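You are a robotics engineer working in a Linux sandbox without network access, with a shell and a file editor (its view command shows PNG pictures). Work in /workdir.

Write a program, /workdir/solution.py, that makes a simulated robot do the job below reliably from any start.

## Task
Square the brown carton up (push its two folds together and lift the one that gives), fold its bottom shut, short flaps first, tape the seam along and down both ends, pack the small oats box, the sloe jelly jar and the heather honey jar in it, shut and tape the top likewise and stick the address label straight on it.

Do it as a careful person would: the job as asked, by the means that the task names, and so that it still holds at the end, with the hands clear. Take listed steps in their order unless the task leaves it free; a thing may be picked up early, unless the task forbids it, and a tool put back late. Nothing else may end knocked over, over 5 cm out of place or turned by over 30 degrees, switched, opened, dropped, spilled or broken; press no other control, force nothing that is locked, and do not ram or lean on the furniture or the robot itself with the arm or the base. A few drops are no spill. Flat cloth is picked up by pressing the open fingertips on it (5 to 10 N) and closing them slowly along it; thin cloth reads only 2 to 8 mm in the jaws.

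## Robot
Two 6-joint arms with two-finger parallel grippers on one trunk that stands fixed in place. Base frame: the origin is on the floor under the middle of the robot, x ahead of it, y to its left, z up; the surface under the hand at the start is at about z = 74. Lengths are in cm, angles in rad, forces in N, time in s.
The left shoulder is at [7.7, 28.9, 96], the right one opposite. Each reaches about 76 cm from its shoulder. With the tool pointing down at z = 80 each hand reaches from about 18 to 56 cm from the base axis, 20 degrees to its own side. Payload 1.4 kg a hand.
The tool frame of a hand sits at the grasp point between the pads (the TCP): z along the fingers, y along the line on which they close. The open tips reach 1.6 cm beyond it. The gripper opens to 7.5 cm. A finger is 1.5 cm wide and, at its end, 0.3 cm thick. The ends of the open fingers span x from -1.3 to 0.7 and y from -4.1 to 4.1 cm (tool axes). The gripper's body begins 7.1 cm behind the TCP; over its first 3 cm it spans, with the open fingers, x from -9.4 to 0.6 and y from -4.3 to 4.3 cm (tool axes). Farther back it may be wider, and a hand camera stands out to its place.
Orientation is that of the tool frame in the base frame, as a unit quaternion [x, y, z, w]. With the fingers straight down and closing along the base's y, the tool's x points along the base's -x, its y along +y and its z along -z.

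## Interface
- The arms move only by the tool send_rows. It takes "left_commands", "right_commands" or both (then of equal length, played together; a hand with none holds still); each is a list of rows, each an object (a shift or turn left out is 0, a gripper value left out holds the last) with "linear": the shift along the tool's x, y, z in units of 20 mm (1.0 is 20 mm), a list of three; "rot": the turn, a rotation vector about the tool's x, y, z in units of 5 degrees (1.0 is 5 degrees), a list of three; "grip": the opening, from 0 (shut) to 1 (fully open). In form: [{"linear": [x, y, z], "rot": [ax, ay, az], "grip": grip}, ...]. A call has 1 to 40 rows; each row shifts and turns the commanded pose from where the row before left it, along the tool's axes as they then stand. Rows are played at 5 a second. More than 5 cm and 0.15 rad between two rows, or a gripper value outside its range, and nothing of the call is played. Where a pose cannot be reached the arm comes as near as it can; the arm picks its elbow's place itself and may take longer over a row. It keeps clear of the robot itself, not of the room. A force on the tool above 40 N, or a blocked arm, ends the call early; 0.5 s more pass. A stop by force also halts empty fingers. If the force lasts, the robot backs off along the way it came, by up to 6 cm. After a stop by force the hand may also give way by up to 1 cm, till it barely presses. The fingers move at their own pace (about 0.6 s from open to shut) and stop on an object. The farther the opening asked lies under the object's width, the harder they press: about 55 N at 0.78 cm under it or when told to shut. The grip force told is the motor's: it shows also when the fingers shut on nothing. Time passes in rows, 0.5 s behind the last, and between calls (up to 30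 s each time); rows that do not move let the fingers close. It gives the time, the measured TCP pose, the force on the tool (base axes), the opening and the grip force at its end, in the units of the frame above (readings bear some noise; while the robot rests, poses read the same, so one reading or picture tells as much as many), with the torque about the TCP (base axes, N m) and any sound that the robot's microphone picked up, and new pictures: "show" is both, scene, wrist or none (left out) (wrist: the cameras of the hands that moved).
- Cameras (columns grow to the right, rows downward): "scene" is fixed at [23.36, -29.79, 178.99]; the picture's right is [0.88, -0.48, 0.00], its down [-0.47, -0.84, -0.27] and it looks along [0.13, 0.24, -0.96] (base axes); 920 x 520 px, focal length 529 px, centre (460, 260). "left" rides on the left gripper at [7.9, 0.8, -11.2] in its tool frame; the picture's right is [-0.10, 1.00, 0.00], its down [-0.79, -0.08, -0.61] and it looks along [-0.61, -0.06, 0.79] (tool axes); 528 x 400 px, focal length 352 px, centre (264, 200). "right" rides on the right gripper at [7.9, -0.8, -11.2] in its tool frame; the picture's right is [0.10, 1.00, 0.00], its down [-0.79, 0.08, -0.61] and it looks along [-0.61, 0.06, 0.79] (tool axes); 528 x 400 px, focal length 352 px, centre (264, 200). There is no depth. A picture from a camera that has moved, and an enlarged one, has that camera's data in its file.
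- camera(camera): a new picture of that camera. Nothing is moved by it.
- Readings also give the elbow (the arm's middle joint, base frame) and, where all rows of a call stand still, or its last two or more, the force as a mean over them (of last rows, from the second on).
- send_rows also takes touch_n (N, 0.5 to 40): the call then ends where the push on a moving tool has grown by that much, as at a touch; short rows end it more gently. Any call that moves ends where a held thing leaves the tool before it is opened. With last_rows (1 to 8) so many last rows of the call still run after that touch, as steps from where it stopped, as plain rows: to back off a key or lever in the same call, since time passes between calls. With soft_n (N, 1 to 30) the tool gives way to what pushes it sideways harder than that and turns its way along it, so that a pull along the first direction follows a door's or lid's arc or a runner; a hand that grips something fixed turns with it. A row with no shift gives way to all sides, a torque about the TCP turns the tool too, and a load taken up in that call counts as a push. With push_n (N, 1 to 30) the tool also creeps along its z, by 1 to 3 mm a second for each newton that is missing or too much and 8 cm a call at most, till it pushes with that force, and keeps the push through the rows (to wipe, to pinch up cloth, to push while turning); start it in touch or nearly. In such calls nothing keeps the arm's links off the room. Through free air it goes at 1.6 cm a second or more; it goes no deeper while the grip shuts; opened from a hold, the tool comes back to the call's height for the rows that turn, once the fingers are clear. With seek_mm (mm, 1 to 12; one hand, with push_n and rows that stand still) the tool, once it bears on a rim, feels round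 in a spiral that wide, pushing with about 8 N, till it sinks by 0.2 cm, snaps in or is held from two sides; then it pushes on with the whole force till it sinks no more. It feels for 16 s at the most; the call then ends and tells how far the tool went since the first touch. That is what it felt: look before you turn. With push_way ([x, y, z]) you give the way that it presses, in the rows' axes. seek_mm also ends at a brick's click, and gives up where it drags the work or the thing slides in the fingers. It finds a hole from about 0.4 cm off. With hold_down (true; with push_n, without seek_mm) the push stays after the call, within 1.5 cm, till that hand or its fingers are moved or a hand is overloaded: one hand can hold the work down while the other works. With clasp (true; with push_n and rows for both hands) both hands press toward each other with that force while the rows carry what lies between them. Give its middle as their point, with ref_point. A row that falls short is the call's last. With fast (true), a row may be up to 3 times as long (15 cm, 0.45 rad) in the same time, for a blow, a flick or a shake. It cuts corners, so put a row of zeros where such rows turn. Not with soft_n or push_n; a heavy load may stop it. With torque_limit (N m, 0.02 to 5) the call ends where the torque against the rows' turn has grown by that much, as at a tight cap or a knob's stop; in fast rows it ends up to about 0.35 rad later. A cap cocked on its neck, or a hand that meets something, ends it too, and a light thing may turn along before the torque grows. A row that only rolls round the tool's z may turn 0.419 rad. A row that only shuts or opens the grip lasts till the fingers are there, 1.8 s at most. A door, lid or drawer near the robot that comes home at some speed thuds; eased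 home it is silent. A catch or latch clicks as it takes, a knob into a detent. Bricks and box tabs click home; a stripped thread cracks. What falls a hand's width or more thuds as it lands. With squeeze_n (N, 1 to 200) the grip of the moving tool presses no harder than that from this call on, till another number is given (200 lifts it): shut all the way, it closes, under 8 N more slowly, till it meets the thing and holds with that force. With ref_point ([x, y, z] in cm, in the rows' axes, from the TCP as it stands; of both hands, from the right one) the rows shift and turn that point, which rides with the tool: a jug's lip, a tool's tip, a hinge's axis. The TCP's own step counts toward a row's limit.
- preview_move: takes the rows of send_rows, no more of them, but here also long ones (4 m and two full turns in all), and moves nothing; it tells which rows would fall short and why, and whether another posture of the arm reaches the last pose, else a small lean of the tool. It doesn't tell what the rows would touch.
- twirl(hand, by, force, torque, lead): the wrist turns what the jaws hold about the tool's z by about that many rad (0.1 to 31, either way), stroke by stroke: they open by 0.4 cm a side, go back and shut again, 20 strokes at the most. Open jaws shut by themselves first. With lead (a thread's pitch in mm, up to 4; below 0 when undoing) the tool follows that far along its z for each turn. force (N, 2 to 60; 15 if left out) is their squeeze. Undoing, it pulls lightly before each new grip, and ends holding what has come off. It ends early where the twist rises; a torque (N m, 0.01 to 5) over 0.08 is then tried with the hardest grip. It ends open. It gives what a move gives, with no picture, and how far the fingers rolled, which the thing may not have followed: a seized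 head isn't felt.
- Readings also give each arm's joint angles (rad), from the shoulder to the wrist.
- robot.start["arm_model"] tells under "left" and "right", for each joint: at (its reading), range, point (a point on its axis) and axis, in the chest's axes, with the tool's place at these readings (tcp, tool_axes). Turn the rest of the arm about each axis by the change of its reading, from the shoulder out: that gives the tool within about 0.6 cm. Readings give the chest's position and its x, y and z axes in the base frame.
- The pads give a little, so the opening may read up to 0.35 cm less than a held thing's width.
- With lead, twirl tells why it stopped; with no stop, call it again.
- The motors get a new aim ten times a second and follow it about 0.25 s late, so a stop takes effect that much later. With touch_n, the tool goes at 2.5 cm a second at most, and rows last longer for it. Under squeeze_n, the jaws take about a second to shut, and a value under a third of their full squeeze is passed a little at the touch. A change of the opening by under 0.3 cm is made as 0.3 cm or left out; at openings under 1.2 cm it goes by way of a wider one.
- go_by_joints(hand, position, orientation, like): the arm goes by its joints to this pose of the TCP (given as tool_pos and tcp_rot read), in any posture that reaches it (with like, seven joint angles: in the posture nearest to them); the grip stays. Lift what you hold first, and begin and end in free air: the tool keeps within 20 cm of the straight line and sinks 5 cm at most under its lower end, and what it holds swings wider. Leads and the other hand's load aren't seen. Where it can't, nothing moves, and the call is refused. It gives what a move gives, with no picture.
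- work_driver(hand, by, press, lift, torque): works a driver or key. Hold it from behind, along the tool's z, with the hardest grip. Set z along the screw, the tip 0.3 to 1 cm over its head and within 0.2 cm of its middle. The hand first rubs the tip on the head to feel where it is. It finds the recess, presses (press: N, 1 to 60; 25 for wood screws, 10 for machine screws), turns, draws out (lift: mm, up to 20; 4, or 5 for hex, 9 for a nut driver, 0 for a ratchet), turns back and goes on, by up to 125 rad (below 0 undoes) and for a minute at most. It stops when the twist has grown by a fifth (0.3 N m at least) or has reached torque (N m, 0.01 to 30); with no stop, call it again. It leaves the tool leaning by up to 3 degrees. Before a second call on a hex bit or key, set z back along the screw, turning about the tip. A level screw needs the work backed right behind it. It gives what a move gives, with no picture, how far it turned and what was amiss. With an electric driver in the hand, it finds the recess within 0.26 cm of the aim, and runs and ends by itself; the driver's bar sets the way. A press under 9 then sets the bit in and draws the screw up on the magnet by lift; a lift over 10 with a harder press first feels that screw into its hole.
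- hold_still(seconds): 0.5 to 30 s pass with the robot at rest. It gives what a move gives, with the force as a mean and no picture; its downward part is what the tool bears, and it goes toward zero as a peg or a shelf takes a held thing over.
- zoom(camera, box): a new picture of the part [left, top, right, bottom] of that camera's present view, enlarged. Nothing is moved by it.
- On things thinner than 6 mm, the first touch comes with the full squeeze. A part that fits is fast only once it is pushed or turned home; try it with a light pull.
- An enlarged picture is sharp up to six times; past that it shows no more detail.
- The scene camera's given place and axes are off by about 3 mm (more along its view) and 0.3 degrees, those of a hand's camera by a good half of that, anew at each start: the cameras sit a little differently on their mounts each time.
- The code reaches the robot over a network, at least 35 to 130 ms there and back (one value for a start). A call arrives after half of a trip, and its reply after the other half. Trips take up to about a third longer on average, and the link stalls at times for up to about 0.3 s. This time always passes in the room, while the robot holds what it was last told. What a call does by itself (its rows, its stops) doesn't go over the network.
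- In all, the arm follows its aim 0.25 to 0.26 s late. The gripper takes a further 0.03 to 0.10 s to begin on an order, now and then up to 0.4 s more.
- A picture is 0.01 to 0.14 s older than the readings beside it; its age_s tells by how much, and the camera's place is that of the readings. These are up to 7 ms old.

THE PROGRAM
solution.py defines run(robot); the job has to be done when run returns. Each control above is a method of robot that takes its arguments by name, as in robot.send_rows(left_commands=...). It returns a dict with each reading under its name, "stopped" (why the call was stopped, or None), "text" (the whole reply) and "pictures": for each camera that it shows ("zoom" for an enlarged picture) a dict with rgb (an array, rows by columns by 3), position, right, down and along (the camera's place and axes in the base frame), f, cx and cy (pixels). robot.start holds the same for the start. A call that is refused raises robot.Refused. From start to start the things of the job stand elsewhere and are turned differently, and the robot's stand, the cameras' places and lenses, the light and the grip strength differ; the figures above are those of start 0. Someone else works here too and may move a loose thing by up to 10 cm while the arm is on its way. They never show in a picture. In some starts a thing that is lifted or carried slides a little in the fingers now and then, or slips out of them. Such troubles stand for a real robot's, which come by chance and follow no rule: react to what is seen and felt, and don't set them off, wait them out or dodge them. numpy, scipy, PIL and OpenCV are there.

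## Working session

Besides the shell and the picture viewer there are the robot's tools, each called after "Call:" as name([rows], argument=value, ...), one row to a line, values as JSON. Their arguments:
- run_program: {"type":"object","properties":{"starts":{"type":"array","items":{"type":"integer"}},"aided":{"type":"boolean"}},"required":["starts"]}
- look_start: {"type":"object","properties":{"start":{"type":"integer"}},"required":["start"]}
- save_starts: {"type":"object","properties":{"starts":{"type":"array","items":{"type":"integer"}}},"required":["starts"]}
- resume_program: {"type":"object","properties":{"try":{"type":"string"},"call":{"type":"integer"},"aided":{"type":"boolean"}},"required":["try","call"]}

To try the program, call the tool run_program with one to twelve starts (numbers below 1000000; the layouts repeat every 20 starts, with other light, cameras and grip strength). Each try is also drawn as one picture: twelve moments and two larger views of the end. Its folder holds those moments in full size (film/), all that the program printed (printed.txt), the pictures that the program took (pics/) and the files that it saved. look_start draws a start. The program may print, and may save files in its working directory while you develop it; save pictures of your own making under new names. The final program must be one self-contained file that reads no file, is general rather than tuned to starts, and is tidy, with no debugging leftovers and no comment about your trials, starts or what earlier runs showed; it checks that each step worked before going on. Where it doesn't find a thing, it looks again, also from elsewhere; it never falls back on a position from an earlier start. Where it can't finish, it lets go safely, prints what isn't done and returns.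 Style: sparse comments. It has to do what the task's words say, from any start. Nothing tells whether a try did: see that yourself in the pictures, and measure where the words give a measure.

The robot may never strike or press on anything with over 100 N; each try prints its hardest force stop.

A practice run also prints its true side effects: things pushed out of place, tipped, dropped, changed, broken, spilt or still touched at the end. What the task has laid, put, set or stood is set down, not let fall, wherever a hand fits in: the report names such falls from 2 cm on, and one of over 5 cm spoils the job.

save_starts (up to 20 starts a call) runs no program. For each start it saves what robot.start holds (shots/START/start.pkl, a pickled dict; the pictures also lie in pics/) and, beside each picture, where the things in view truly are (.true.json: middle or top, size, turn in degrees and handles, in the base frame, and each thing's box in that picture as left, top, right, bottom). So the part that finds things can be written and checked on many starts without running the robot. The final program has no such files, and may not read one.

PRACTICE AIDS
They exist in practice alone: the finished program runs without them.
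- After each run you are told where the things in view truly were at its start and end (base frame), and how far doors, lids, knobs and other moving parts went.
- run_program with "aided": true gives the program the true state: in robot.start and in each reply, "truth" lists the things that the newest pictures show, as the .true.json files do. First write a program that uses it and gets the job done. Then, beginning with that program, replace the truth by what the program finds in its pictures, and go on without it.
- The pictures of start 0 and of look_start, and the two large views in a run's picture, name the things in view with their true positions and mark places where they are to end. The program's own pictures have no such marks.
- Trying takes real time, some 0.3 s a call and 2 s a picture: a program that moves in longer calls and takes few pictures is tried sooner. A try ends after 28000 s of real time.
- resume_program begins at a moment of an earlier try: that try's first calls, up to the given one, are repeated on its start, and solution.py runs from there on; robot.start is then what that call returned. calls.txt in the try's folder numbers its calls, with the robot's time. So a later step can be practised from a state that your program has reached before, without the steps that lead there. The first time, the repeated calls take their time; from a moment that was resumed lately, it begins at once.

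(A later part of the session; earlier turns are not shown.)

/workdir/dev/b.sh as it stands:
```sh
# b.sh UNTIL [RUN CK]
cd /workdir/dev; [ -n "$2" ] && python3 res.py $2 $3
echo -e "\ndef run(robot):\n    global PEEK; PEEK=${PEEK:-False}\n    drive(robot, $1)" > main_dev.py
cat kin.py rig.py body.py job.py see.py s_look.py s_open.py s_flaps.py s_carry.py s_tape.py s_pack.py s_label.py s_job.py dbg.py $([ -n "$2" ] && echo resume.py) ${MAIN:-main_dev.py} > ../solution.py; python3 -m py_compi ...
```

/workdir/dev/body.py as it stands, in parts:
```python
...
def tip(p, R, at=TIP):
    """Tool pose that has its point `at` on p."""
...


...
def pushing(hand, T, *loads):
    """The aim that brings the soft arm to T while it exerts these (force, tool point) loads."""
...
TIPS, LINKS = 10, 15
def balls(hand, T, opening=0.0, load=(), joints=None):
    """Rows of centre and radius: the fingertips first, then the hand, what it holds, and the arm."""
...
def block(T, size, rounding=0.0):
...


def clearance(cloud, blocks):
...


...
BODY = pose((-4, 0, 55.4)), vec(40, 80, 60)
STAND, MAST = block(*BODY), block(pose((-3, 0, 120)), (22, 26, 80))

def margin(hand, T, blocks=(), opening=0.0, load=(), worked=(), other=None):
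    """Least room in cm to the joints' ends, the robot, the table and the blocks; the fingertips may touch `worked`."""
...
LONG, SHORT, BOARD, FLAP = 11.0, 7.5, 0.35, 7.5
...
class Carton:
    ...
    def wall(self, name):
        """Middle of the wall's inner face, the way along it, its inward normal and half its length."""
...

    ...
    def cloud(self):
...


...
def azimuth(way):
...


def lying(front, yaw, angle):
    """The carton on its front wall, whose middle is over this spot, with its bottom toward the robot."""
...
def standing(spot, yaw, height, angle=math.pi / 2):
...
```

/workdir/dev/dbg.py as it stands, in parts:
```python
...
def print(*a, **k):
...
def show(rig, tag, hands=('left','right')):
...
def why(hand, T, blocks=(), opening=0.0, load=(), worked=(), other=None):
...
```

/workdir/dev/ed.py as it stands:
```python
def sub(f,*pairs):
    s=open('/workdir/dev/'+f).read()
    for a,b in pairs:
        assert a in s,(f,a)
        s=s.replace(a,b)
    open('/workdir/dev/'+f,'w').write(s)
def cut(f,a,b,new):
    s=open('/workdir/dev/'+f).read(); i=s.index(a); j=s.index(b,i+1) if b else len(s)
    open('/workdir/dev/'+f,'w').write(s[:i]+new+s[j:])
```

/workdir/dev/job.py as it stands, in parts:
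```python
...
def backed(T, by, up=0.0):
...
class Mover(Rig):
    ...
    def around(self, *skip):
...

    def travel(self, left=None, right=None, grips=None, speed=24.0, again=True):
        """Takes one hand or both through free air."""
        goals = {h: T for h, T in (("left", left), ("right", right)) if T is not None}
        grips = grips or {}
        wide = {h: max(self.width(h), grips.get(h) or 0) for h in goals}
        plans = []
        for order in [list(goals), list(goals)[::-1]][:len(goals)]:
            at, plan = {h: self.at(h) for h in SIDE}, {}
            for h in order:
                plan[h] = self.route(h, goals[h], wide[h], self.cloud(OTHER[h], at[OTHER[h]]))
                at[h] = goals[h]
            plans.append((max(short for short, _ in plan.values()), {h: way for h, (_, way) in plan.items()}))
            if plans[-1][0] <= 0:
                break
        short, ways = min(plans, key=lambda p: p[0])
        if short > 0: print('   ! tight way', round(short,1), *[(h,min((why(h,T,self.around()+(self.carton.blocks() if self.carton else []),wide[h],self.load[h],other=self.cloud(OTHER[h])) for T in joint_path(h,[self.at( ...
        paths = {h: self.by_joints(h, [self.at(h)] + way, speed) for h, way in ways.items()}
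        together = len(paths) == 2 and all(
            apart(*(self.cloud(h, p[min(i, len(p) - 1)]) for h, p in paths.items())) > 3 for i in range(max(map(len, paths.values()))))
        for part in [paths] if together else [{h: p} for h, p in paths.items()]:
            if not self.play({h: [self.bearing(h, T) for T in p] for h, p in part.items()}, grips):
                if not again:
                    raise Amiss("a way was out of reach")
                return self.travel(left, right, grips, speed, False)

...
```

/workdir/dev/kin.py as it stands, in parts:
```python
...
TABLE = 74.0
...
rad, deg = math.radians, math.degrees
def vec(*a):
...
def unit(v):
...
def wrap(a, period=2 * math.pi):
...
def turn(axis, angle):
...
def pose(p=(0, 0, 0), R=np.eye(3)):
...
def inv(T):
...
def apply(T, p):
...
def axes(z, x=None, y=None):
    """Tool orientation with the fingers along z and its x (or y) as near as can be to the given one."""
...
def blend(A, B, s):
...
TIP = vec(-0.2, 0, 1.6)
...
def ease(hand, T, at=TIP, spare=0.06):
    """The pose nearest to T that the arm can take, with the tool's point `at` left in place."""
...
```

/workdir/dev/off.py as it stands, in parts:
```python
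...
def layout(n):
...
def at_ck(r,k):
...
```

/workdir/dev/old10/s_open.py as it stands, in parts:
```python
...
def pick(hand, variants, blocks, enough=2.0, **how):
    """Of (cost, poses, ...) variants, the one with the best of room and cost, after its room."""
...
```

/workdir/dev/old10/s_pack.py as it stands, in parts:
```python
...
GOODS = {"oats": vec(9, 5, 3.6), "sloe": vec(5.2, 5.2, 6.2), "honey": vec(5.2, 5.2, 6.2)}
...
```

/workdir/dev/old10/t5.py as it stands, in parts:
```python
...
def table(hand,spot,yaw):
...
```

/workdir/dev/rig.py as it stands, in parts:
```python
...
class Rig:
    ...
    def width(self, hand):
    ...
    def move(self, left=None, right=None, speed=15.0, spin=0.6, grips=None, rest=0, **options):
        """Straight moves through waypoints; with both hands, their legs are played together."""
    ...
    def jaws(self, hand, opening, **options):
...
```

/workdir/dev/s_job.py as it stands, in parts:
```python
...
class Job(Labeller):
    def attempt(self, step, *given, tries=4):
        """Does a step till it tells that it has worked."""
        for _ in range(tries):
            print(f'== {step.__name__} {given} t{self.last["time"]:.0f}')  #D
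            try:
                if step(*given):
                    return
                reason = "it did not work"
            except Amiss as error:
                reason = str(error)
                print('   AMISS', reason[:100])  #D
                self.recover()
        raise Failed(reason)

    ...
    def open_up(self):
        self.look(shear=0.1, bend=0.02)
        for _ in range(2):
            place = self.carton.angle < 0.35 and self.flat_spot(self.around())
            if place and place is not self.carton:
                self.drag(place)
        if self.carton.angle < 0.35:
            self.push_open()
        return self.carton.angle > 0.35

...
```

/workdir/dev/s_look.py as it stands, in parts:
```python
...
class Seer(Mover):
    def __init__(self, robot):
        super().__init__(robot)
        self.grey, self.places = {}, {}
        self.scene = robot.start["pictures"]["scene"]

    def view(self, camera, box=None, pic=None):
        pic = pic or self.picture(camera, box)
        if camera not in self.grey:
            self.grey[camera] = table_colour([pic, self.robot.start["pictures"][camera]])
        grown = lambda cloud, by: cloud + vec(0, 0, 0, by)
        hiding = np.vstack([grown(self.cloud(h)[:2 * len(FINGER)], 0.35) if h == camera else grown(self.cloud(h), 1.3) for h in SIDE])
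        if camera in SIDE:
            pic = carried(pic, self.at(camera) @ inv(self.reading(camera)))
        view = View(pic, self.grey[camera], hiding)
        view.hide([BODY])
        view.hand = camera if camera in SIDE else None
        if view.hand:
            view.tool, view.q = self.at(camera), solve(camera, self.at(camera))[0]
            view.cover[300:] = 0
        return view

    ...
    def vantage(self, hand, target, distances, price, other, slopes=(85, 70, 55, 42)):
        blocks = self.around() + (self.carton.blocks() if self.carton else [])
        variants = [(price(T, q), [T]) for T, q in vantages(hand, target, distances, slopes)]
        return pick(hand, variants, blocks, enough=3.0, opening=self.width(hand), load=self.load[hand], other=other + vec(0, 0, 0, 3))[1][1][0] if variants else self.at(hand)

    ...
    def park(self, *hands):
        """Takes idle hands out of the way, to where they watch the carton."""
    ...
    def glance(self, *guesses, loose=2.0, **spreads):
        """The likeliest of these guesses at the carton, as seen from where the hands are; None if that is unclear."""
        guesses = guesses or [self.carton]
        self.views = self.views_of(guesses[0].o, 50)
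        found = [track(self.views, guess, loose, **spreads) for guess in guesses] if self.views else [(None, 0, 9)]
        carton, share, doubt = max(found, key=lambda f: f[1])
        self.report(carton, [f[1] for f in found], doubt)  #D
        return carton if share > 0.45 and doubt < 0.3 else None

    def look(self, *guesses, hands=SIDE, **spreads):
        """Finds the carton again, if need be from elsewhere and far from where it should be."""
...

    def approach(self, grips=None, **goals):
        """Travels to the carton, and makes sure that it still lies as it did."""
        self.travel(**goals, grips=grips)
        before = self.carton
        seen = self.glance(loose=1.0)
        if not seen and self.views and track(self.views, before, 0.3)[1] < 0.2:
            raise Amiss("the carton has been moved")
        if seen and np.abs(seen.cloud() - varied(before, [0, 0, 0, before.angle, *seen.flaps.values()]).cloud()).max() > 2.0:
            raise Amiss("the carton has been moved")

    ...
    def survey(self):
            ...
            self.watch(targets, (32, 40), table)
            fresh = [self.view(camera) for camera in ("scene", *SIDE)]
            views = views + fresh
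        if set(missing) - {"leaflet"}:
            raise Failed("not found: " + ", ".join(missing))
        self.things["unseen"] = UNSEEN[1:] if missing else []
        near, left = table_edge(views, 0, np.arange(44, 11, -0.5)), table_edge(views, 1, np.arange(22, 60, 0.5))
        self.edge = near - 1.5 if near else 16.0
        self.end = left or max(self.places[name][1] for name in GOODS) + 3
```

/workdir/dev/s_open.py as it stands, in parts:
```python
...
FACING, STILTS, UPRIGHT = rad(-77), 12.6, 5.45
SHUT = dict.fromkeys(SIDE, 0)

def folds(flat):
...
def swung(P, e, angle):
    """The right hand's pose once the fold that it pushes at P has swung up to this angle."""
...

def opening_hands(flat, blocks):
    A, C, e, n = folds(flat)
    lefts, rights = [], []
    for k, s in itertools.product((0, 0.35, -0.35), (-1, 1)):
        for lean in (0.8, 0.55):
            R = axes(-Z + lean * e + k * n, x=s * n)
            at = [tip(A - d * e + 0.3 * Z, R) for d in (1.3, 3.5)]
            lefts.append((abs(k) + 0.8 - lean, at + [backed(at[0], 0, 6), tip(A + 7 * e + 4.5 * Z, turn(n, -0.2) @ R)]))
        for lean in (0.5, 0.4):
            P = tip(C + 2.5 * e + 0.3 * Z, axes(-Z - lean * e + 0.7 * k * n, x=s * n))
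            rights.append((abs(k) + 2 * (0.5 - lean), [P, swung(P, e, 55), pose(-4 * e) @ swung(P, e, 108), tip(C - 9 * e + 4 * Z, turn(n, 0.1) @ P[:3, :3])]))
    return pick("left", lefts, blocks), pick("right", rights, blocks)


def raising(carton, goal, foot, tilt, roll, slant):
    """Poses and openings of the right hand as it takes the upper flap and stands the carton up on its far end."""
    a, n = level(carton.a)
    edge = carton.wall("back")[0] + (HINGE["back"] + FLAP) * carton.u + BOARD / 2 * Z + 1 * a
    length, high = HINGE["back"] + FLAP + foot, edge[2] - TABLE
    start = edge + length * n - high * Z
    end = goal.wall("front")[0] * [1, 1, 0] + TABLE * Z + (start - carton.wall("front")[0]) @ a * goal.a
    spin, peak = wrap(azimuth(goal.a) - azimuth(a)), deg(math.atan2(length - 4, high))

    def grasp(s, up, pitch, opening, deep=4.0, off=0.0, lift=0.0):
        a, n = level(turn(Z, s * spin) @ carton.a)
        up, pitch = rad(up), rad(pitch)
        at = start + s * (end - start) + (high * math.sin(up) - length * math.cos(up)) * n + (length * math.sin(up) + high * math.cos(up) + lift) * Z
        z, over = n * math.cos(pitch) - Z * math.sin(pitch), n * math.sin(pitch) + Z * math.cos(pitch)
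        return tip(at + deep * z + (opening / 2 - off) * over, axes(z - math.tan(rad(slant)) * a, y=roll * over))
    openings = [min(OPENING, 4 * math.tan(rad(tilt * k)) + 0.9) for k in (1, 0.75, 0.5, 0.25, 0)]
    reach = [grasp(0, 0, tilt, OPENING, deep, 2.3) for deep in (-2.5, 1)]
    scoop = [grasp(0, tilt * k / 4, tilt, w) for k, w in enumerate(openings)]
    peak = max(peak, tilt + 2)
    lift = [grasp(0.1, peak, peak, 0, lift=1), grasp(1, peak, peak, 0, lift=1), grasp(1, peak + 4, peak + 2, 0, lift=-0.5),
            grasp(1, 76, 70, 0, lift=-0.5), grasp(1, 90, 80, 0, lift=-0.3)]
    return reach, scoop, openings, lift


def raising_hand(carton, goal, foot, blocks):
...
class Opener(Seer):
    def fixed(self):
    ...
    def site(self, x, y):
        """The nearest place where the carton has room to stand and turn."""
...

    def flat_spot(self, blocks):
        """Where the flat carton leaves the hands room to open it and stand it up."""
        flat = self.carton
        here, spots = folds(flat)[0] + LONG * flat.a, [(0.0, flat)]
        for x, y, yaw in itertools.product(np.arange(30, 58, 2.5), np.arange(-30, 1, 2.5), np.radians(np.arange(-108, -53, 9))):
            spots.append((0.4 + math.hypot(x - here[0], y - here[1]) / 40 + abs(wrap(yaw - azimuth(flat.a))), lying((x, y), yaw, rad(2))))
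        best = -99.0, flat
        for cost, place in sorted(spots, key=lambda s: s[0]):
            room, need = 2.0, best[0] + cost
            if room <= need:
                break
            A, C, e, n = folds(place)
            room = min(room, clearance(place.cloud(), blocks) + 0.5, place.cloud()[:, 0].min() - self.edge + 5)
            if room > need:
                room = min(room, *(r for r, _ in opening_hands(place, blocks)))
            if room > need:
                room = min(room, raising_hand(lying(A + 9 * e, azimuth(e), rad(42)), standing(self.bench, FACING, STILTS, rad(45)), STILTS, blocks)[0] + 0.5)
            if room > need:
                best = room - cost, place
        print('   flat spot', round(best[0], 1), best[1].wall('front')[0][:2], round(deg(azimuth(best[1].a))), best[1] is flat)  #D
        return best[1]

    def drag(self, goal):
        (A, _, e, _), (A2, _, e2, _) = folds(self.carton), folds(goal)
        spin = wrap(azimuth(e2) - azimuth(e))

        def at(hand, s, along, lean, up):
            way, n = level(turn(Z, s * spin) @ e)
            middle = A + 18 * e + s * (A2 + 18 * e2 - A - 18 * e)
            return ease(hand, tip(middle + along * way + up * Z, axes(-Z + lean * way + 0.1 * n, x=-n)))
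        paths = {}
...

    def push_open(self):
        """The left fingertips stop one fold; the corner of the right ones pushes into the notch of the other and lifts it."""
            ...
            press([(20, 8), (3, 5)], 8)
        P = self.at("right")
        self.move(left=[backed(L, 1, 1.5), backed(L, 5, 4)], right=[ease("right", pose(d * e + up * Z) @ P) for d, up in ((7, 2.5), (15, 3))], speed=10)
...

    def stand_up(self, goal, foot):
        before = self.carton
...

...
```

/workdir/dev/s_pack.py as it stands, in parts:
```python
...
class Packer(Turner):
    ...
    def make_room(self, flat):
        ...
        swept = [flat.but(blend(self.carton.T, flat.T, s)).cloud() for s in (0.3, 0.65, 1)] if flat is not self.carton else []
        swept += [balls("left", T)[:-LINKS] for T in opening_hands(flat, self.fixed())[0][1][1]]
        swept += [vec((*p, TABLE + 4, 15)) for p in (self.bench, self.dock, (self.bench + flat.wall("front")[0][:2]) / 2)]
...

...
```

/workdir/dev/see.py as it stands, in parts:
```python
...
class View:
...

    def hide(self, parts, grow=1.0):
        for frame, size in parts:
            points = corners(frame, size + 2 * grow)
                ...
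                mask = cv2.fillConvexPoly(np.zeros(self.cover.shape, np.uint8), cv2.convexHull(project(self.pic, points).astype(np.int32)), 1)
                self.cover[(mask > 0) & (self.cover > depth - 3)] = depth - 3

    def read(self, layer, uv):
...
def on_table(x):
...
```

```bash
cd /workdir/dev; cat > p1.py <<'E'
from ed import *
sub('body.py',('STAND, MAST = block(*BODY), block(pose((-3, 0, 120)), (22, 26, 80))','STAND, MAST = block(pose((-4, 0, 56.5)), (41.6, 87.2, 60)), block(pose((-3, 0, 120)), (22, 26, 80))'))
sub('see.py',('''    def hide(self, parts, grow=1.0):
''','''    def hide(self, parts, grow=1.0, ahead=3):
'''),('''                self.cover[(mask > 0) & (self.cover > depth - 3)] = depth - 3''','''                self.cover[(mask > 0) & (self.cover > depth - ahead)] = depth - ahead'''))
sub('s_look.py',('''        self.grey, self.places = {}, {}''','''        self.grey, self.places, self.rim = {}, {}, []'''),
('''        view.hide([BODY])
''','''        view.hide([BODY])
        view.hide(self.rim, 0, 99)
'''),
('''        self.end = left or''','''        self.rim = [(pose((self.edge + 0.7, y, TABLE - 2)), vec(3, 10, 4)) for y in range(-65, 40, 10)] if near else []
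        self.end = left or'''),
('variants = [(price(T, q), [T]) for','variants = [(0.5 * price(T, q), [T]) for'),
('share > 0.45 and doubt','share > 0.4 and doubt'))
cut('s_open.py','    lefts, rights = [], []','def raising(','''    lefts, rights = [], []
    for k, s in itertools.product((0, 0.15, -0.15), (-1, 1)):
        for lean in (0.8, 0.55):
            R = axes(-Z + lean * e + k * n, x=s * n)
            at = [tip(A - d * e + 0.3 * Z, R) for d in (1.3, 3.5)]
            lefts.append((3 * abs(k) + 0.8 - lean, at + [backed(at[0], 0, 6), tip(A + 7 * e + 4.5 * Z, turn(n, -0.2) @ R)]))
    for lean, s in itertools.product((0.5, 0.4, 0.32), (-1, 1)):
        P = tip(C + 3 * e + 0.5 * Z, axes(-Z - lean * e, x=s * n))
        rights.append((2 * (0.5 - lean), [P, swung(P, e, 55), pose(-4 * e) @ swung(P, e, 108), tip(C - 9 * e + 4 * Z, turn(n, 0.1) @ P[:3, :3])]))
    return pick("left", lefts, blocks), pick("right", rights, blocks, opening=1.5)


''')
cut('s_open.py','    def push_open(self):','        P = self.at("right")','''    def push_open(self, notch):
        """The left fingertips stop one fold. One right fingertip rests on the table, which sets the other one's corner
        at the height of the notch in the other fold; it pushes in there and lifts."""
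        flat = self.carton
        A, C, e, n = folds(flat)
        (_, (_, left)), (_, (_, right)) = opening_hands(flat, self.around())
        L, R = left[0], right[0]
        gauge = lambda T: notch / abs(T[2, 1]) - 0.65
        self.approach(left=backed(L, 0, 5), right=backed(R, 0, 5), grips={"left": 0, "right": gauge(R) + 1})
        self.move(left=[backed(L, 0, 0.8), pushing("left", L, -5 * Z)], right=[backed(R, 0, 0.8), pushing("right", R, -4 * Z)], speed=8)
        L = self.at("left")
        self.jaws("right", gauge(self.at("right")), squeeze_n=200)
        R = tip(apply(L, TIP) * [1, 1, 0] + (C - A + 1.2 * e) + R[2, 3] * Z - 1.6 * Z, R[:3, :3]) if 0 else pose(-3.4 * e) @ R
        print('   table at', apply(L, TIP)[2], apply(self.at('right'), TIP)[2], self.width('right'))  #D
        span = lambda: (apply(self.at("right"), TIP) - apply(self.at("left"), TIP)) @ e
        for force in (3, 7):
            self.move(left=pushing("left", L, 0.8 * force * e - 6 * Z), right=pushing("right", R, -force * e - 4 * Z), speed=5)
            R = pose(((apply(self.at("right"), TIP) - apply(R, TIP)) @ e - 0.5) * e) @ R
            print('   touch', round(span(), 1), apply(self.at('right'), TIP), apply(self.at('left'), TIP))  #D
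        L, R, before = self.at("left"), self.at("right"), span()

        def press(steps, speed):
            line = lambda a: unit(2 * LONG * e + 2 * SHORT * (e * math.cos(rad(a)) + Z * math.sin(rad(a))))
            self.move(left=[pushing("left", L, F * e - 6 * Z) for a, F in steps], speed=speed,
                      right=[pushing("right", swung(R, e, a), -F * line(a)) for a, F in steps])
            print('   open', round(before - span(), 1), apply(self.at('right'), TIP), apply(self.at('left'), TIP))  #D
        press([(0, 11), (4, 14), (10, 21)], 7)
        if self.at("right")[2, 3] > R[2, 3] + 3 or span() > before - 3:
            press([(18, 14), (28, 9), (42, 6)], 7)
        if span() < before - 1.2 and self.at("right")[2, 3] > R[2, 3] + 3:
            press([(68, 4), (90, 3), (108, 3)], 8)
''')
sub('s_open.py',('R = tip(apply(L, TIP) * [1, 1, 0] + (C - A + 1.2 * e) + R[2, 3] * Z - 1.6 * Z, R[:3, :3]) if 0 else pose','R = pose'))
sub('s_job.py',('            self.push_open()','            self.push_open(NOTCHES[self.round % len(NOTCHES)])'),
 ('        for _ in range(tries):','        for self.round in range(tries):'))
sub('s_open.py',('SHUT = dict','NOTCHES = 0.87, 1.0, 0.75\nSHUT = dict'))
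E
python3 p1.py; cat > t9.py <<'E'
exec(open('off.py').read())
j=at_ck(90,2); B=j.around(); print(j.places, j.edge, j.bench)
for yaw in (-99,-90,-81,-72):
  for y in (-20,-15,-10):
    s=f'{yaw} {y}: '
    for x in (30,34,38,42):
        p=lying((x,y),rad(yaw),rad(2)); A,C,e,n=folds(p)
        (l,(_,L)),(r,(_,R))=opening_hands(p,B); u,(_,U,_)=raising_hand(lying(A+9*e,azimuth(e),rad(42)),standing(j.bench,FACING,STILTS,rad(45)),STILTS,B)
        w=lambda h,P,o=0:min((why(h,T,B,o) for T in P),key=lambda t:float(t.split(':')[1]))
        s+=f"{clearance(p.cloud(),B):.0f} {w('left',L)} {w('right',R,1.5)} {w('right',U,6)} | "
    print(s)
print([(k,len(v)) for k,v in j.things.items()])
E
python3 t9.py
```

```text
{'leaflet': array([ 65.34, -20.3 ,  -0.08]), 'label': array([44.65,  9.4 , -0.57]), 'gun': array([ 35.39, -57.89,   0.42]), 'oats': array([45.9 , 27.14,  1.4 ]), 'honey': array([22.61, 26.72,  0.  ]), 'sloe': array([31.14, 20.11,  0.  ])} 18.5 [ 38. -13.]
-99 -20: 2 b-13:1.9 stand:2.0 self:-3.4 | -1 b-13:-0.2 b-11:1.7 stand:-1.3 | -1 b-13:-0.8 b-11:0.4 stand:0.3 | -1 b-13:-1.3 b-9:-1.5 stand:2.0 | 
-99 -15: 5 b-13:-0.8 stand:1.5 self:-3.6 | 3 b-13:-2.3 b-10:2.9 self:-1.5 | 2 b-13:-2.8 b-5:-0.3 stand:0.3 | 2 b-13:-3.2 b-5:-1.8 stand:2.0 | 
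-99 -10: 3 b-13:-1.7 stand:-1.2 self:-3.8 | 1 b-13:-3.1 stand:1.3 self:-1.3 | 0 b-13:-4.1 b-6:1.4 stand:0.3 | -0 b-13:-4.3 b-7:-0.2 stand:2.0 | 
-90 -20: -0 stand:2.2 b-11:1.7 stand:-2.9 | -1 b-13:0.3 b-9:-0.6 stand:-0.9 | -1 b-13:-0.8 b-9:-1.8 stand:1.2 | -1 b-13:-1.7 b-8:-2.2 stand:2.9 | 
-90 -15: 4 stand:0.5 b-5:1.5 stand:-2.2 | 3 b-13:-1.9 b-6:-0.4 stand:-0.9 | 3 b-13:-2.0 b-7:-1.6 stand:1.2 | 4 b-13:-3.2 b-6:-1.8 stand:2.8 | 
-90 -10: 2 b-12:-0.3 b-5:2.5 stand:-2.3 | -0 b-13:-1.9 b-6:1.1 stand:-0.9 | -0 b-13:-3.2 b-8:0.0 stand:1.2 | -0 b-13:-4.3 b-8:0.1 stand:2.8 | 
-81 -20: 1 stand:1.6 b-10:-1.2 stand:-1.5 | 0 b-13:1.7 b-9:-1.8 stand:0.1 | -0 j5:1.5 b-6:-2.2 stand:2.9 | -1 j5:-0.5 j3:-11.3 self:4.3 | 
-81 -15: 6 stand:0.2 b-6:-0.4 self:-1.9 | 3 j5:1.3 b-7:-1.6 stand:0.1 | 2 j5:-1.2 b-6:-1.8 stand:2.9 | 2 b-13:-2.9 j3:-2.7 self:2.5 | 
-81 -10: 1 stand:0.2 b-7:2.0 stand:-1.7 | -0 b-13:-1.3 b-7:1.4 self:0.0 | -1 b-13:-2.3 b-7:0.7 stand:2.9 | -1 b-13:-3.4 b-8:0.6 self:2.1 | 
-72 -20: 2 stand:-1.5 b-10:-1.8 self:-1.0 | 1 stand:2.4 j3:-3.1 stand:2.3 | -0 b-13:3.2 j5:-12.5 stand:3.1 | -1 b-13:2.7 j5:-14.9 stand:6.6 | 
-72 -15: 6 stand:-1.5 b-7:-0.8 stand:-0.5 | 3 stand:1.3 b-7:-1.8 stand:2.3 | 1 b-12:2.5 j3:-5.2 stand:3.1 | 1 b-12:1.9 j3:-11.1 self:6.1 | 
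-72 -10: 1 stand:-1.5 b-8:2.5 stand:-0.5 | -0 stand:1.3 b-7:1.5 stand:2.3 | -1 b-12:2.2 j3:-1.0 stand:3.9 | -1 j5:0.6 j3:-10.0 self:4.5 | 
[('unseen', 0), ('leaflet', 1), ('label', 2), ('gun', 8), ('oats', 1), ('honey', 1), ('sloe', 1)]
```

```bash
cd /workdir/dev; cat > p1.py <<'E'
from ed import *
cut('s_open.py','def opening_hands(','def raising(','''def opening_hands(flat, blocks, edge):
    """The room and the first pose of each hand, whose fingertips have to rest on the table."""
    A, C, e, n = folds(flat)
    lefts, rights = [], []
    for aside, s, lean in itertools.product((0, -3.3, 3.3), (-1, 1), (0.5, 0.36)):
        cost = abs(aside) / 8 + 2 * (0.5 - lean)
        L, R = (tip(p + aside * n + 0.5 * Z, axes(k * lean * e - Z, x=s * n)) for p, k in ((A - 2 * e, 1), (C + 2.5 * e, -1)))
        lefts.append((cost + max(0, edge + 2 - apply(L, TIP)[0]), [L, pose(1.5 * e) @ L, backed(L, 0, 6)]))
        rights.append((cost + max(0, edge + 2 - apply(R, TIP)[0]), [R, pose(-2.5 * e) @ swung(R, e, 55), pose(-2.5 * e) @ swung(R, e, 108)]))
    found = pick("left", lefts, blocks, opening=0.5), pick("right", rights, blocks, opening=1.5)
    return min(room - cost for room, (cost, _) in found), *(way[0] for _, (_, way) in found)


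def best_place(carton, needs, effort):
    """Of the places to lay the carton, the one where the least of these measures of room is greatest."""
    here, angle, yaw = carton.wall("front")[0][:2], carton.angle, azimuth(carton.a)
    places = [(0.0, *here, yaw)]
    for x, y, k in itertools.product(np.arange(28, 58, 2.5), np.arange(-32.5, 1, 2.5), np.radians(np.arange(-108, -53, 9))):
        places.append((effort + math.dist(here, (x, y)) / 30 + abs(wrap(k - yaw)), x, y, k))
    best = -99.0, carton
    for cost, x, y, k in sorted(places):
        room, place = 1.5, lying((x, y), k, angle) if cost else carton
        if room - cost <= best[0]:
            break
        for need in needs:
            if room - cost > best[0]:
                room = min(room, need(place))
        if room - cost > best[0]:
            best = room - cost, place
    print('   place', round(best[0], 1), best[1].wall('front')[0][:2], round(deg(azimuth(best[1].a))), best[1] is carton)  #D
    return best[1]


def laid(carton):
    return on_table((*carton.wall("front")[0][:2], azimuth(carton.a)))


''')
cut('s_open.py','    def flat_spot(','    def drag(','''    def lying_room(self, place, blocks):
        return min(clearance(place.cloud(), blocks), place.wall("front")[0][0] - self.edge - 6)

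    def flat_spot(self, blocks, effort=0.8):
        """Where the flat carton leaves the hands room to open it."""
        return best_place(self.carton, [lambda c: self.lying_room(c, blocks) + 0.5, lambda c: opening_hands(c, blocks, self.edge)[0]], effort)

    def raising_spot(self, tube, hands):
        """Where to these hands can take the opened carton, so that it can be stood up."""
        blocks, goal = self.around(), standing(self.bench, FACING, STILTS, tube.angle)
        carrying = lambda c: min(margin(h, laid(c) @ inv(laid(tube)) @ T, blocks) for h, way in hands.items() for T in way)
        return best_place(tube, [lambda c: self.lying_room(c, blocks), carrying, lambda c: raising_hand(c, goal, STILTS, blocks)[0]], 0.4)

''')
cut('s_open.py','    def push_open(self, notch):','    def stand_up(','''    def push_open(self, notch):
        """On each hand one fingertip rests on the table, which sets the other one's corner at the height of the notch in its fold.
        Both push, and the right one lifts."""
        A, C, e, n = folds(self.carton)
        _, L, R = opening_hands(self.carton, self.around(), self.edge)
        gauge = lambda T, height: height / abs(T[2, 1]) - 0.65
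        self.approach(left=backed(L, 0, 5), right=backed(R, 0, 5), grips={"left": gauge(L, 0.35), "right": gauge(R, notch)}, squeeze_n=200)
        self.move(left=[backed(L, 0, 0.8), pushing("left", backed(L, 0, -0.3), -4 * Z)], right=[backed(R, 0, 0.8), pushing("right", backed(R, 0, -0.3), -4 * Z)], speed=8)
        along = lambda hand: apply(self.at(hand), TIP) @ e
        span = lambda: along("right") - along("left")
        L, R = (pose(way * e + (self.at(h)[2, 3] - T[2, 3]) * Z) @ T for h, T, way in (("left", L, 1.5), ("right", R, -2.2)))
        show(self, 'table')  #D
        for force in (3, 7):
            self.move(left=pushing("left", L, force * e - 5 * Z), right=pushing("right", R, -force * e - 4 * Z), speed=5)
            L, R = (pose((along(h) - apply(T, TIP) @ e) * e) @ T for h, T in (("left", L), ("right", R)))
            print('   touch', round(span(), 1), apply(self.at('right'), TIP), apply(self.at('left'), TIP))  #D
        before = span()

        def press(steps, moves=None):
            line = lambda a: unit(2 * LONG * e + 2 * SHORT * (e * math.cos(rad(a)) + Z * math.sin(rad(a))))
            steps = list(zip(steps, moves or [np.eye(4)] * len(steps)))
            self.move(left=[pushing("left", D @ L, D[:3, :3] @ (F * e - min(6, F - 1) * Z)) for (a, F), D in steps], speed=7,
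                      right=[pushing("right", D @ swung(R, e, a), -F * D[:3, :3] @ line(a)) for (a, F), D in steps])
            print('   open', round(before - span(), 1), apply(self.at('right'), TIP), apply(self.at('left'), TIP))  #D
        press([(0, 11), (4, 14), (10, 21), (18, 14), (28, 9), (42, 6)])
        tube, moved = lying(apply(L, TIP) + (LONG + 0.5) * e + ((A - apply(L, TIP)) @ n) * n, azimuth(e), rad(42)), np.eye(4)
        if 1.2 < before - span() < 8 and self.at("right")[2, 3] > R[2, 3] + 5:
            press([(68, 4), (90, 3), (108, 3)])
            goal = self.raising_spot(tube, {"left": [L, backed(L, 3, 3)], "right": [swung(R, e, 108)]})
            moves = [blend(laid(tube), laid(goal), s) @ inv(laid(tube)) for s in np.linspace(0, 1, 6)]
            if goal is not tube:
                press([(105, 3.2)] * 6, moves)
            tube, moved = goal, moves[-1]
        P, e = self.at("right"), tube.a
        self.move(left=[moved @ backed(L, 1, 1.5), moved @ backed(L, 3, 5)], right=[ease("right", pose(d * e + up * Z) @ P) for d, up in ((7, 2.5), (15, 3))], speed=10)
        self.carton = tube
        self.park()
        flat = lying(A + LONG * self.carton.a, azimuth(e), rad(2))
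        self.look(*(lying(tube.wall("front")[0], azimuth(e), rad(a)) for a in (42, 20, 2, 65)), loose=3.0, shear=0.2, bend=0.02)

''')
sub('s_open.py',('''        flat = lying(A + LONG * self.carton.a, azimuth(e), rad(2))
''',''))
sub('s_look.py',('''    def approach(self, grips=None, **goals):''','''    def approach(self, left=None, right=None, **how):'''),('self.travel(**goals, grips=grips)','self.travel(left, right, **how)'))
sub('job.py',('speed=24.0, again=True):','speed=24.0, again=True, **options):'),('for h, p in part.items()}, grips):','for h, p in part.items()}, grips, **options):'),('speed, False)','speed, False, **options)'))
sub('s_job.py',('''        for _ in range(2):
            place = self.carton.angle < 0.35 and self.flat_spot(self.around())''','''        for effort in (0.8, 1.5):
            place = self.carton.angle < 0.35 and self.flat_spot(self.around(), effort)'''))
sub('s_pack.py',('''        swept += [balls("left", T)[:-LINKS] for T in opening_hands(flat, self.fixed())[0][1][1]]''','''        swept += [balls("left", opening_hands(flat, self.fixed(), self.edge)[1])[:-LINKS]]'''))
E
python3 p1.py; cat > t9.py <<'E'
exec(open('off.py').read())
j=at_ck(90,2); js=[j]+[layout(n) for n in (1,4,5,10,13,18,2)]
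for j in js:
    t=time.time(); j.bench=j.site(38,-13); B=j.fixed()
    for g in GOODS: j.things.pop(g)
    p=j.flat_spot(B); r,L,R=opening_hands(p,B,j.edge); A,C,e,n=folds(p)
    j.raising_spot(lying(A+11*e,azimuth(e),rad(42)),{"left":[pose(1.5*e)@L],"right":[pose(-2.2*e)@swung(R,e,108)]}); print(j.bench,round(time.time()-t,1))
E
python3 t9.py
```

```text
   place 0.5 [ 35.5 -20. ] -108 False
   place 0.8 [ 40.5 -22.5] -99 False
[ 38. -13.] 1.4
   place 0.2 [ 35.5 -20. ] -81 False
   place 1.4 [ 35.5 -20. ] -81 True
[ 34.5 -19. ] 1.8
   place 0.4 [ 33.  -17.5] -81 False
   place 0.9 [ 35.5 -17.5] -81 False
[ 38. -13.] 0.7
   place 0.5 [ 28.  -27.5] -90 False
   place 0.8 [ 33. -30.] -81 False
[ 36.  -14.5] 0.9
   place 0.4 [ 33.  -27.5] -108 False
   place 0.6 [ 35.5 -32.5] -90 False
[ 33.  -14.5] 2.3
   place 0.5 [ 38.  -17.5] -81 False
   place 1.5 [ 38.  -17.5] -81 True
[ 38. -13.] 0.1
   place 0.6 [ 35.5 -12.5] -90 False
   place 0.9 [ 40.5 -12.5] -90 False
[ 38. -13.] 0.5
   place 0.5 [ 35.5 -10. ] -90 False
   place 0.9 [ 40.5 -10. ] -90 False
[ 38. -13.] 0.6
```

```bash
cd /workdir/dev; ./b.sh 7; cat > l.sh <<'E'
# l.sh RUN [FROM_PATTERN] : the run's log
d=$(ls -d /workdir/runs/$1* | head -1); [ -z "$1" ] && d=$(ls -d /workdir/runs/* | tail -1)
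sed -n "/${2:-.}/,\$p" $d/log.txt | sed -e 's/  */ /g' -e 's/hand out of reach, approached as far as the arm can//' -e 's/(1 is at the shoulder)//' | cut -c1-${W:-170} | head -${N:-90}
E
chmod +x l.sh
```

```text
built
```

Call:
run_program(starts=[27], aided=true)

```text
start 27: the program ran to its end; ended at 702 s after 408 calls; force stops 0; side effects: none; picture: runs/092_start27/film.png
truly, at the start (base frame, cm): brown carton middle [38.3, -16.7, 74.2], turned -110.0 degrees; small oats box middle [46.3, 27.3, 75.8], turned 80.0 degrees; brown carton inside top [34.1, -15.2, 81.8], turned -110.0 degrees; sloe jelly jar middle [28.2, 15.1, 77.1], turned -118.0 degrees; heather honey jar middle [23.0, 27.1, 77.1], turned 69.0 degrees; address label middle [45.1, 9.6, 81.5], turned -124.0 degrees; brown carton left bottom flap middle [31.5, -10.5, 74.8], turned to 0.0 degrees (shut 90.0, open 0.0); brown carton front bottom flap middle [29.9, -13.7, 74.2], turned to 0.0 degrees (shut 90.0, open 0.0); brown carton left wall middle [39.5, -13.4, 74.8], turned to 2.0 degrees (shut 90.0, open 0.0); brown carton back bottom flap middle [24.8, -27.8, 75.1], turned to 0.0 degrees (shut 90.0, open 0.0); brown carton left top flap middle [47.5, -16.3, 74.8], turned to 0.0 degrees (shut 90.0, open 0.0); brown carton back wall middle [33.2, -30.8, 75.1], turned to 178.0 degrees (shut 90.0, open 0.0); brown carton front top flap middle [46.6, -19.7, 74.2], turned to 0.0 degrees (shut 90.0, open 0.0); label feeder middle [47.3, 8.1, 77.7], turned -124.0 degrees; brown carton back top flap middle [41.6, -33.8, 75.1], turned to 0.0 degrees (shut 90.0, open 0.0)
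truly, at the end (base frame, cm): brown carton middle [47.9, -13.1, 89.6], turned -81.0 degrees; small oats box middle [46.3, 27.3, 75.8], turned 80.0 degrees; sloe jelly jar middle [28.2, 15.1, 77.1], turned -118.0 degrees; heather honey jar middle [28.9, 25.0, 77.1], turned 20.0 degrees; address label middle [45.1, 9.6, 81.5], turned -124.0 degrees; brown carton front top flap middle [39.1, -14.5, 89.3], turned to 3.2 degrees (shut 90.0, open 0.0); brown carton left top flap middle [37.8, -3.9, 81.8], turned to 1.4 degrees (shut 90.0, open 0.0); brown carton right top flap middle [41.4, -25.8, 81.9], turned to 1.4 degrees (shut 90.0, open 0.0); brown carton left wall middle [46.2, -2.4, 81.9], turned to 87.4 degrees (shut 90.0, open 0.0); label feeder middle [47.3, 8.1, 77.7], turned -124.0 degrees; brown carton right wall middle [49.8, -24.5, 81.9], turned to 87.4 degrees (shut 90.0, open 0.0); brown carton back top flap middle [39.3, -15.2, 74.2], turned to 1.3 degrees (shut 90.0, open 0.0); brown carton left bottom flap middle [54.4, -2.8, 82.0], turned to 27.1 degrees (shut 90.0, open 0.0); brown carton right bottom flap middle [53.2, -20.1, 81.7], turned to 98.8 degrees (shut 90.0, open 0.0); brown carton front bottom flap middle [56.7, -11.7, 89.7], turned to -2.4 degrees (shut 90.0, open 0.0)
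truly, parts that move: brown carton left bottom flap turns from 90 (shut) to 0 (open) degrees: 0 at the start, 0 to 55.9 on the way, 27.1 at the end; brown carton front bottom flap turns from 90 (shut) to 0 (open) degrees: 0 at the start, -19.7 to 4.4 on the way, -2.4 at the end; brown carton left wall turns from 90 (shut) to 0 (open) degrees: 2 at the start, 2 to 135 on the way, 87.4 at the end; brown carton back bottom flap turns from 90 (shut) to 0 (open) degrees: 0 at the start, -17.4 to 12.5 on the way, -0.6 at the end; brown carton left top flap turns from 90 (shut) to 0 (open) degrees: 0 at the start, -3.5 to 4.3 on the way, 1.4 at the end; brown carton back wall turns from 90 (shut) to 0 (open) degrees: 178 at the start, 45 to 178 on the way, 92.6 at the end; brown carton front top flap turns from 90 (shut) to 0 (open) degrees: 0 at the start, -41.5 to 16.7 on the way, 3.2 at the end; brown carton back top flap turns from 90 (shut) to 0 (open) degrees: 0 at the start, -0.6 to 9.5 on the way, 1.3 at the end
FAILED 6 fold and tape the bottom's long flaps the carton is not where or as it should be
```

```bash
cd /workdir/dev; ./l.sh 092
```

```text
-- ck 0 call 0 real 0
== look_round () t0
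 calibrated 0.6866395 [ 0.3 -0. 0. -1.2 0.2 0.2] [-0.26 -0.28 -0.16] [ 0.1 0.1 0.1 -3.4 1.2 1.2] [-0.2 0.73 0.12]
-- ck 1 call 23 real 39
== prepare () t34
 look#19 slr [0.83] d0.10 o[ 35.7 -23.7 74.6] yaw-110 th2 err[-0.3 -0.1] 0 th-0 flaps nan 0 0 -0 / 0 0 -0 0
 sites [ 38. -13.] [ 33. -10.] 18.5 45.0
 place 0.5 [ 35.5 -20. ] -108 False
 move honey [22.6 26.72 0. ] [28.5 25. -0.35]
 take honey 1.9
 found honey k0 0.55 true[23. 27.1 77.1] yaw69.0 tilt0 err[-0.6 0.2] -0
 [47.9] gripped | l [21.9 27.1 79.2] e[ 0.1 -0.1 0.2] r0.6 F[-1 1 1] w5.09
 in hand honey [-0.28 0.01 -0.15] [ 0. 0.1 -0. ] 0.4
 found honey k0 0.52 true[28.9 25. 77.1] yaw20.0 tilt0 err[-0.4 0.3] -0
-- ck 2 call 45 real 67
== open_up () t59
 look#26 sr [0.8] d0.12 o[ 35.7 -23.7 74.6] yaw-110 th2 err[-0.3 -0.1] 0 th-0 flaps 0 0 nan -0 / 0 0 -0 0
 place 0.5 [ 35.5 -20. ] -108 False
 look#29 slr [0.74] d0.11 o[ 35.7 -23.8 74.6] yaw-110 th2 err[-0.2 0.1] 0 th-0 flaps 0 0 0 -0 / -1 2 -0 0
 ! stop 77.2 out of reach ["right : row 26 (row 26: the arm would meet the robot's body; short by 0.7 cm and 0.017 rad)"]
 ! stop 78.2 out of reach ["right : row 1 (row 1: the arm would meet the robot's body; short by 3.2 cm and 0.052 rad)"]
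 AMISS a way was out of reach
 ! stop 82.1 out of reach ["right : row 2 (row 2: the arm would meet the robot's body; short by 2.3 cm and 0.017 rad)"]
 ! stop 82.9 out of reach ["right : row 1 (row 1: the arm would meet the robot's body; short by 3.9 cm and 0.035 rad)"]
 ! stop 90.2 out of reach ["right : row 19 (row 19: the arm would meet the robot's body; short by 1.2 cm and 0.052 rad)"]
 ! stop 91.2 out of reach ["right : row 1 (row 1: the arm would meet the robot's body; short by 4.7 cm and 0.14 rad)"]
 ! stop 95.1 out of reach ["right : row 3 (row 3: the arm would meet the robot's body; short by 4.5 cm and 0.122 rad)"]
 ! stop 96.9 out of reach ["right : row 4 (row 4: the arm would meet the robot's body; short by 4.0 cm and 0.14 rad)"]
== open_up () t97
 look#32 slr [0.75] d0.13 o[ 34.5 -26. 74.6] yaw-107 th2 err[-0.2 -0.1] 0 th-1 flaps 0 0 0 nan / -0 0 0 0
 place 0.6 [ 35.5 -20. ] -108 False
 look#35 slr [0.71] d0.11 o[ 34.5 -26. 74.6] yaw-107 th2 err[-0.2 0. ] 0 th-0 flaps 0 0 0 nan / -2 1 0 0
 ! stop 113.0 out of reach ["right : row 26 (row 26: the arm would meet the robot's body; short by 1.8 cm and 0.052 rad)"]
 ! stop 113.9 out of reach ["right : row 1 (row 1: the arm would meet the robot's body; short by 2.6 cm and 0.052 rad)"]
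 AMISS a way was out of reach
 ! stop 115.6 stopped in row 1 (right hand): the arm was blocked (arm near the robot's body); the commanded pose is now the ["right : row 1 (row 1: the arm would meet the
 ! stop 123.4 out of reach ["right : row 19 (row 19: the arm would meet the robot's body; short by 3.7 cm and 0.14 rad)"]
 ! stop 124.3 out of reach ["right : row 1 (row 1: the arm would meet the robot's body; short by 4.5 cm and 0.157 rad)"]
 ! stop 128.3 out of reach ["right : row 3 (row 3: the arm would meet the robot's body; short by 3.7 cm and 0.122 rad)"]
 ! stop 129.1 out of reach ["right : row 1 (row 1: the arm would meet the robot's body; short by 3.6 cm and 0.122 rad)"]
== open_up () t129
 look#38 slr [0.69] d0.14 o[ 34.3 -26.2 74.6] yaw-107 th2 err[-0.2 -0. ] 0 th-1 flaps 0 0 0 nan / -0 0 0 0
 place 0.6 [ 36.19 -19. ] -106 True
 place 0.6 [ 36.19 -19. ] -106 True
 ! stop 130.9 out of reach ["right : row 1 (row 1: the arm would meet the robot's body; short by 0.8 cm and 0.087 rad)"]
 look#41 slr [0.87] d0.14 o[ 34.3 -26.2 74.6] yaw-107 th2 err[-0.2 -0.1] 0 th-1 flaps 0 nan 0 nan / -1 1 0 0
 [135.6] table | l [40.1 -5.6 75.5] e[ 0.6 -0.5 1.4] r2.1 F[-2 3 6] w0.38 | r [ 28.1 -47.6 76.1] e[ 0.3 -0.1 1.3] r2.3 F[-1 -1 7] w0.99
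 touch 39.4 [ 28.9 -44.18 74.65] [40.02 -6.37 74.03]
 touch 37.5 [ 28.85 -42.24 75.1 ] [40.04 -6.44 74.1 ]
 open 2.9 [ 30.13 -39.51 82.88] [40.06 -6.36 74.02]
 open 17.7 [ 34.27 -24.52 87.34] [40.63 -5.76 74.09]
 place 0.8 [ 40.5 -20. ] -99 False
 open 17.4 [ 38.42 -26.86 87.67] [41.09 -6.71 74.09]
 ! tight way 0.2 ('left', 'reach:0.5') ('right', 'j3:2.3')
 look#44 slr [0.53 0.45 0.22 0.54] d0.12 o[ 38.6 -25. 81.3] yaw-103 th68 err[-0.3 -0.3] 0 th1 flaps nan 0 0 -0 / -0 -0 0 0
-- ck 3 call 109 real 193
== raise_tube () t168
 look#47 slr [0.62] d0.09 o[ 38.6 -25. 81.3] yaw-103 th68 err[-0.2 -0.2] 1 th-0 flaps nan 0 0 -0 / -0 1 -0 1
 stand room 2.0
 ! tight way 0.2 ('right', 'self:1.5')
 look#50 slr [0.79] d0.15 o[ 38.5 -25. 81.3] yaw-103 th68 err[-0.2 -0.2] 0 th-0 flaps 1 0 0 -0 / -2 3 2 0
 [196.0] pinch | r [ 48.1 -31.6 101.8] e[-0.7 -0.1 0.6] r1.7 F[-1 2 0] w0.29
 look#53 slr [0.61 0.04] d0.09 o[ 38.5 -11.9 86.6] yaw-78 th67 err[-0.2 -0.2] 1 th-0 flaps 1 0 0 -1 / 2 2 1 -0
-- ck 4 call 127 real 249
== square () t209
 look#56 slr [0.65] d0.08 o[ 38.5 -11.9 86.6] yaw-78 th67 err[-0.1 -0.3] 0 th-0 flaps 1 0 0 -1 / 1 2 1 0
 shear [1.1 1.8 3.1]
 look#59 slr [0.72] d0.24 o[ 38.5 -11.9 86.6] yaw-78 th67 err[-0.2 -0.2] 0 th0 flaps 1 0 0 -1 / 4 2 2 1
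 look#62 slr [0.77] d0.12 o[ 38.2 -13.1 86.7] yaw-76 th89 err[-0.3 -0.2] 0 th-1 flaps 0 0 0 1 / 1 1 3 1
-- ck 5 call 144 real 291
== shut_short () t228
 ! tight way 1.3 ('right', 'other:0.7')
 ! stop 249.4 out of reach ['right : row 18 (row 18: the arm would meet the other arm; short by 2.7 cm and 0.07 rad)']
 ! tight way 1.2 ('right', 'other:0.7')
 ! stop 262.9 out of reach ['right : row 5 (row 5: the arm would meet the other arm; short by 4.1 cm and 0.122 rad)']
 AMISS a way was out of reach
 ! stop 263.6 stopped in row 1 (left hand): the arm was blocked (hand on something outside); the commanded pose is now the m []
 ! stop 265.6 out of reach ['left : row 1 (row 1: the arm would meet the other arm; short by 1.3 cm and 0.0 rad)']
 ! tight way 0.4 ('right', 'other:1.6') ('left', 'other:-1.9')
== shut_short () t277
 look#65 slr [0.71] d0.07 o[ 38.2 -13.4 86.6] yaw-76 th87 err[-0.2 -0.3] 0 th0 flaps 0 0 0 1 / 2 2 1 3
 pinch 1.8
 look#68 slr [0.8] d0.15 o[ 38.2 -13.4 86.6] yaw-76 th87 err[-0.4 -0.3] 0 th-0 flaps 0 0 0 1 / 5 1 2 2
 ! tight way 1.4 ('right', 'other:0.6')
 look#71 slr [0.59] d0.12 o[ 38.2 -13.7 86.9] yaw-75 th81 err[ 0. -1.] 1 th4 flaps -7 -4 0 0 / 2 -2 -0 4
 finger right 0.0
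 lag {'right': -0.6}
 look#74 slr [0.59] d0.09 o[ 37.9 -14.3 86.6] yaw-75 th78 err[-0.3 -0.2] 0 th1 flaps -6 -4 0 168 / -4 -3 0 88
 pinch 2.0
 look#77 slr [0.69] d0.09 o[ 37.9 -14.3 86.6] yaw-75 th78 err[-0.4 -0.1] 0 th-0 flaps -6 -4 0 168 / -5 -3 2 88
```

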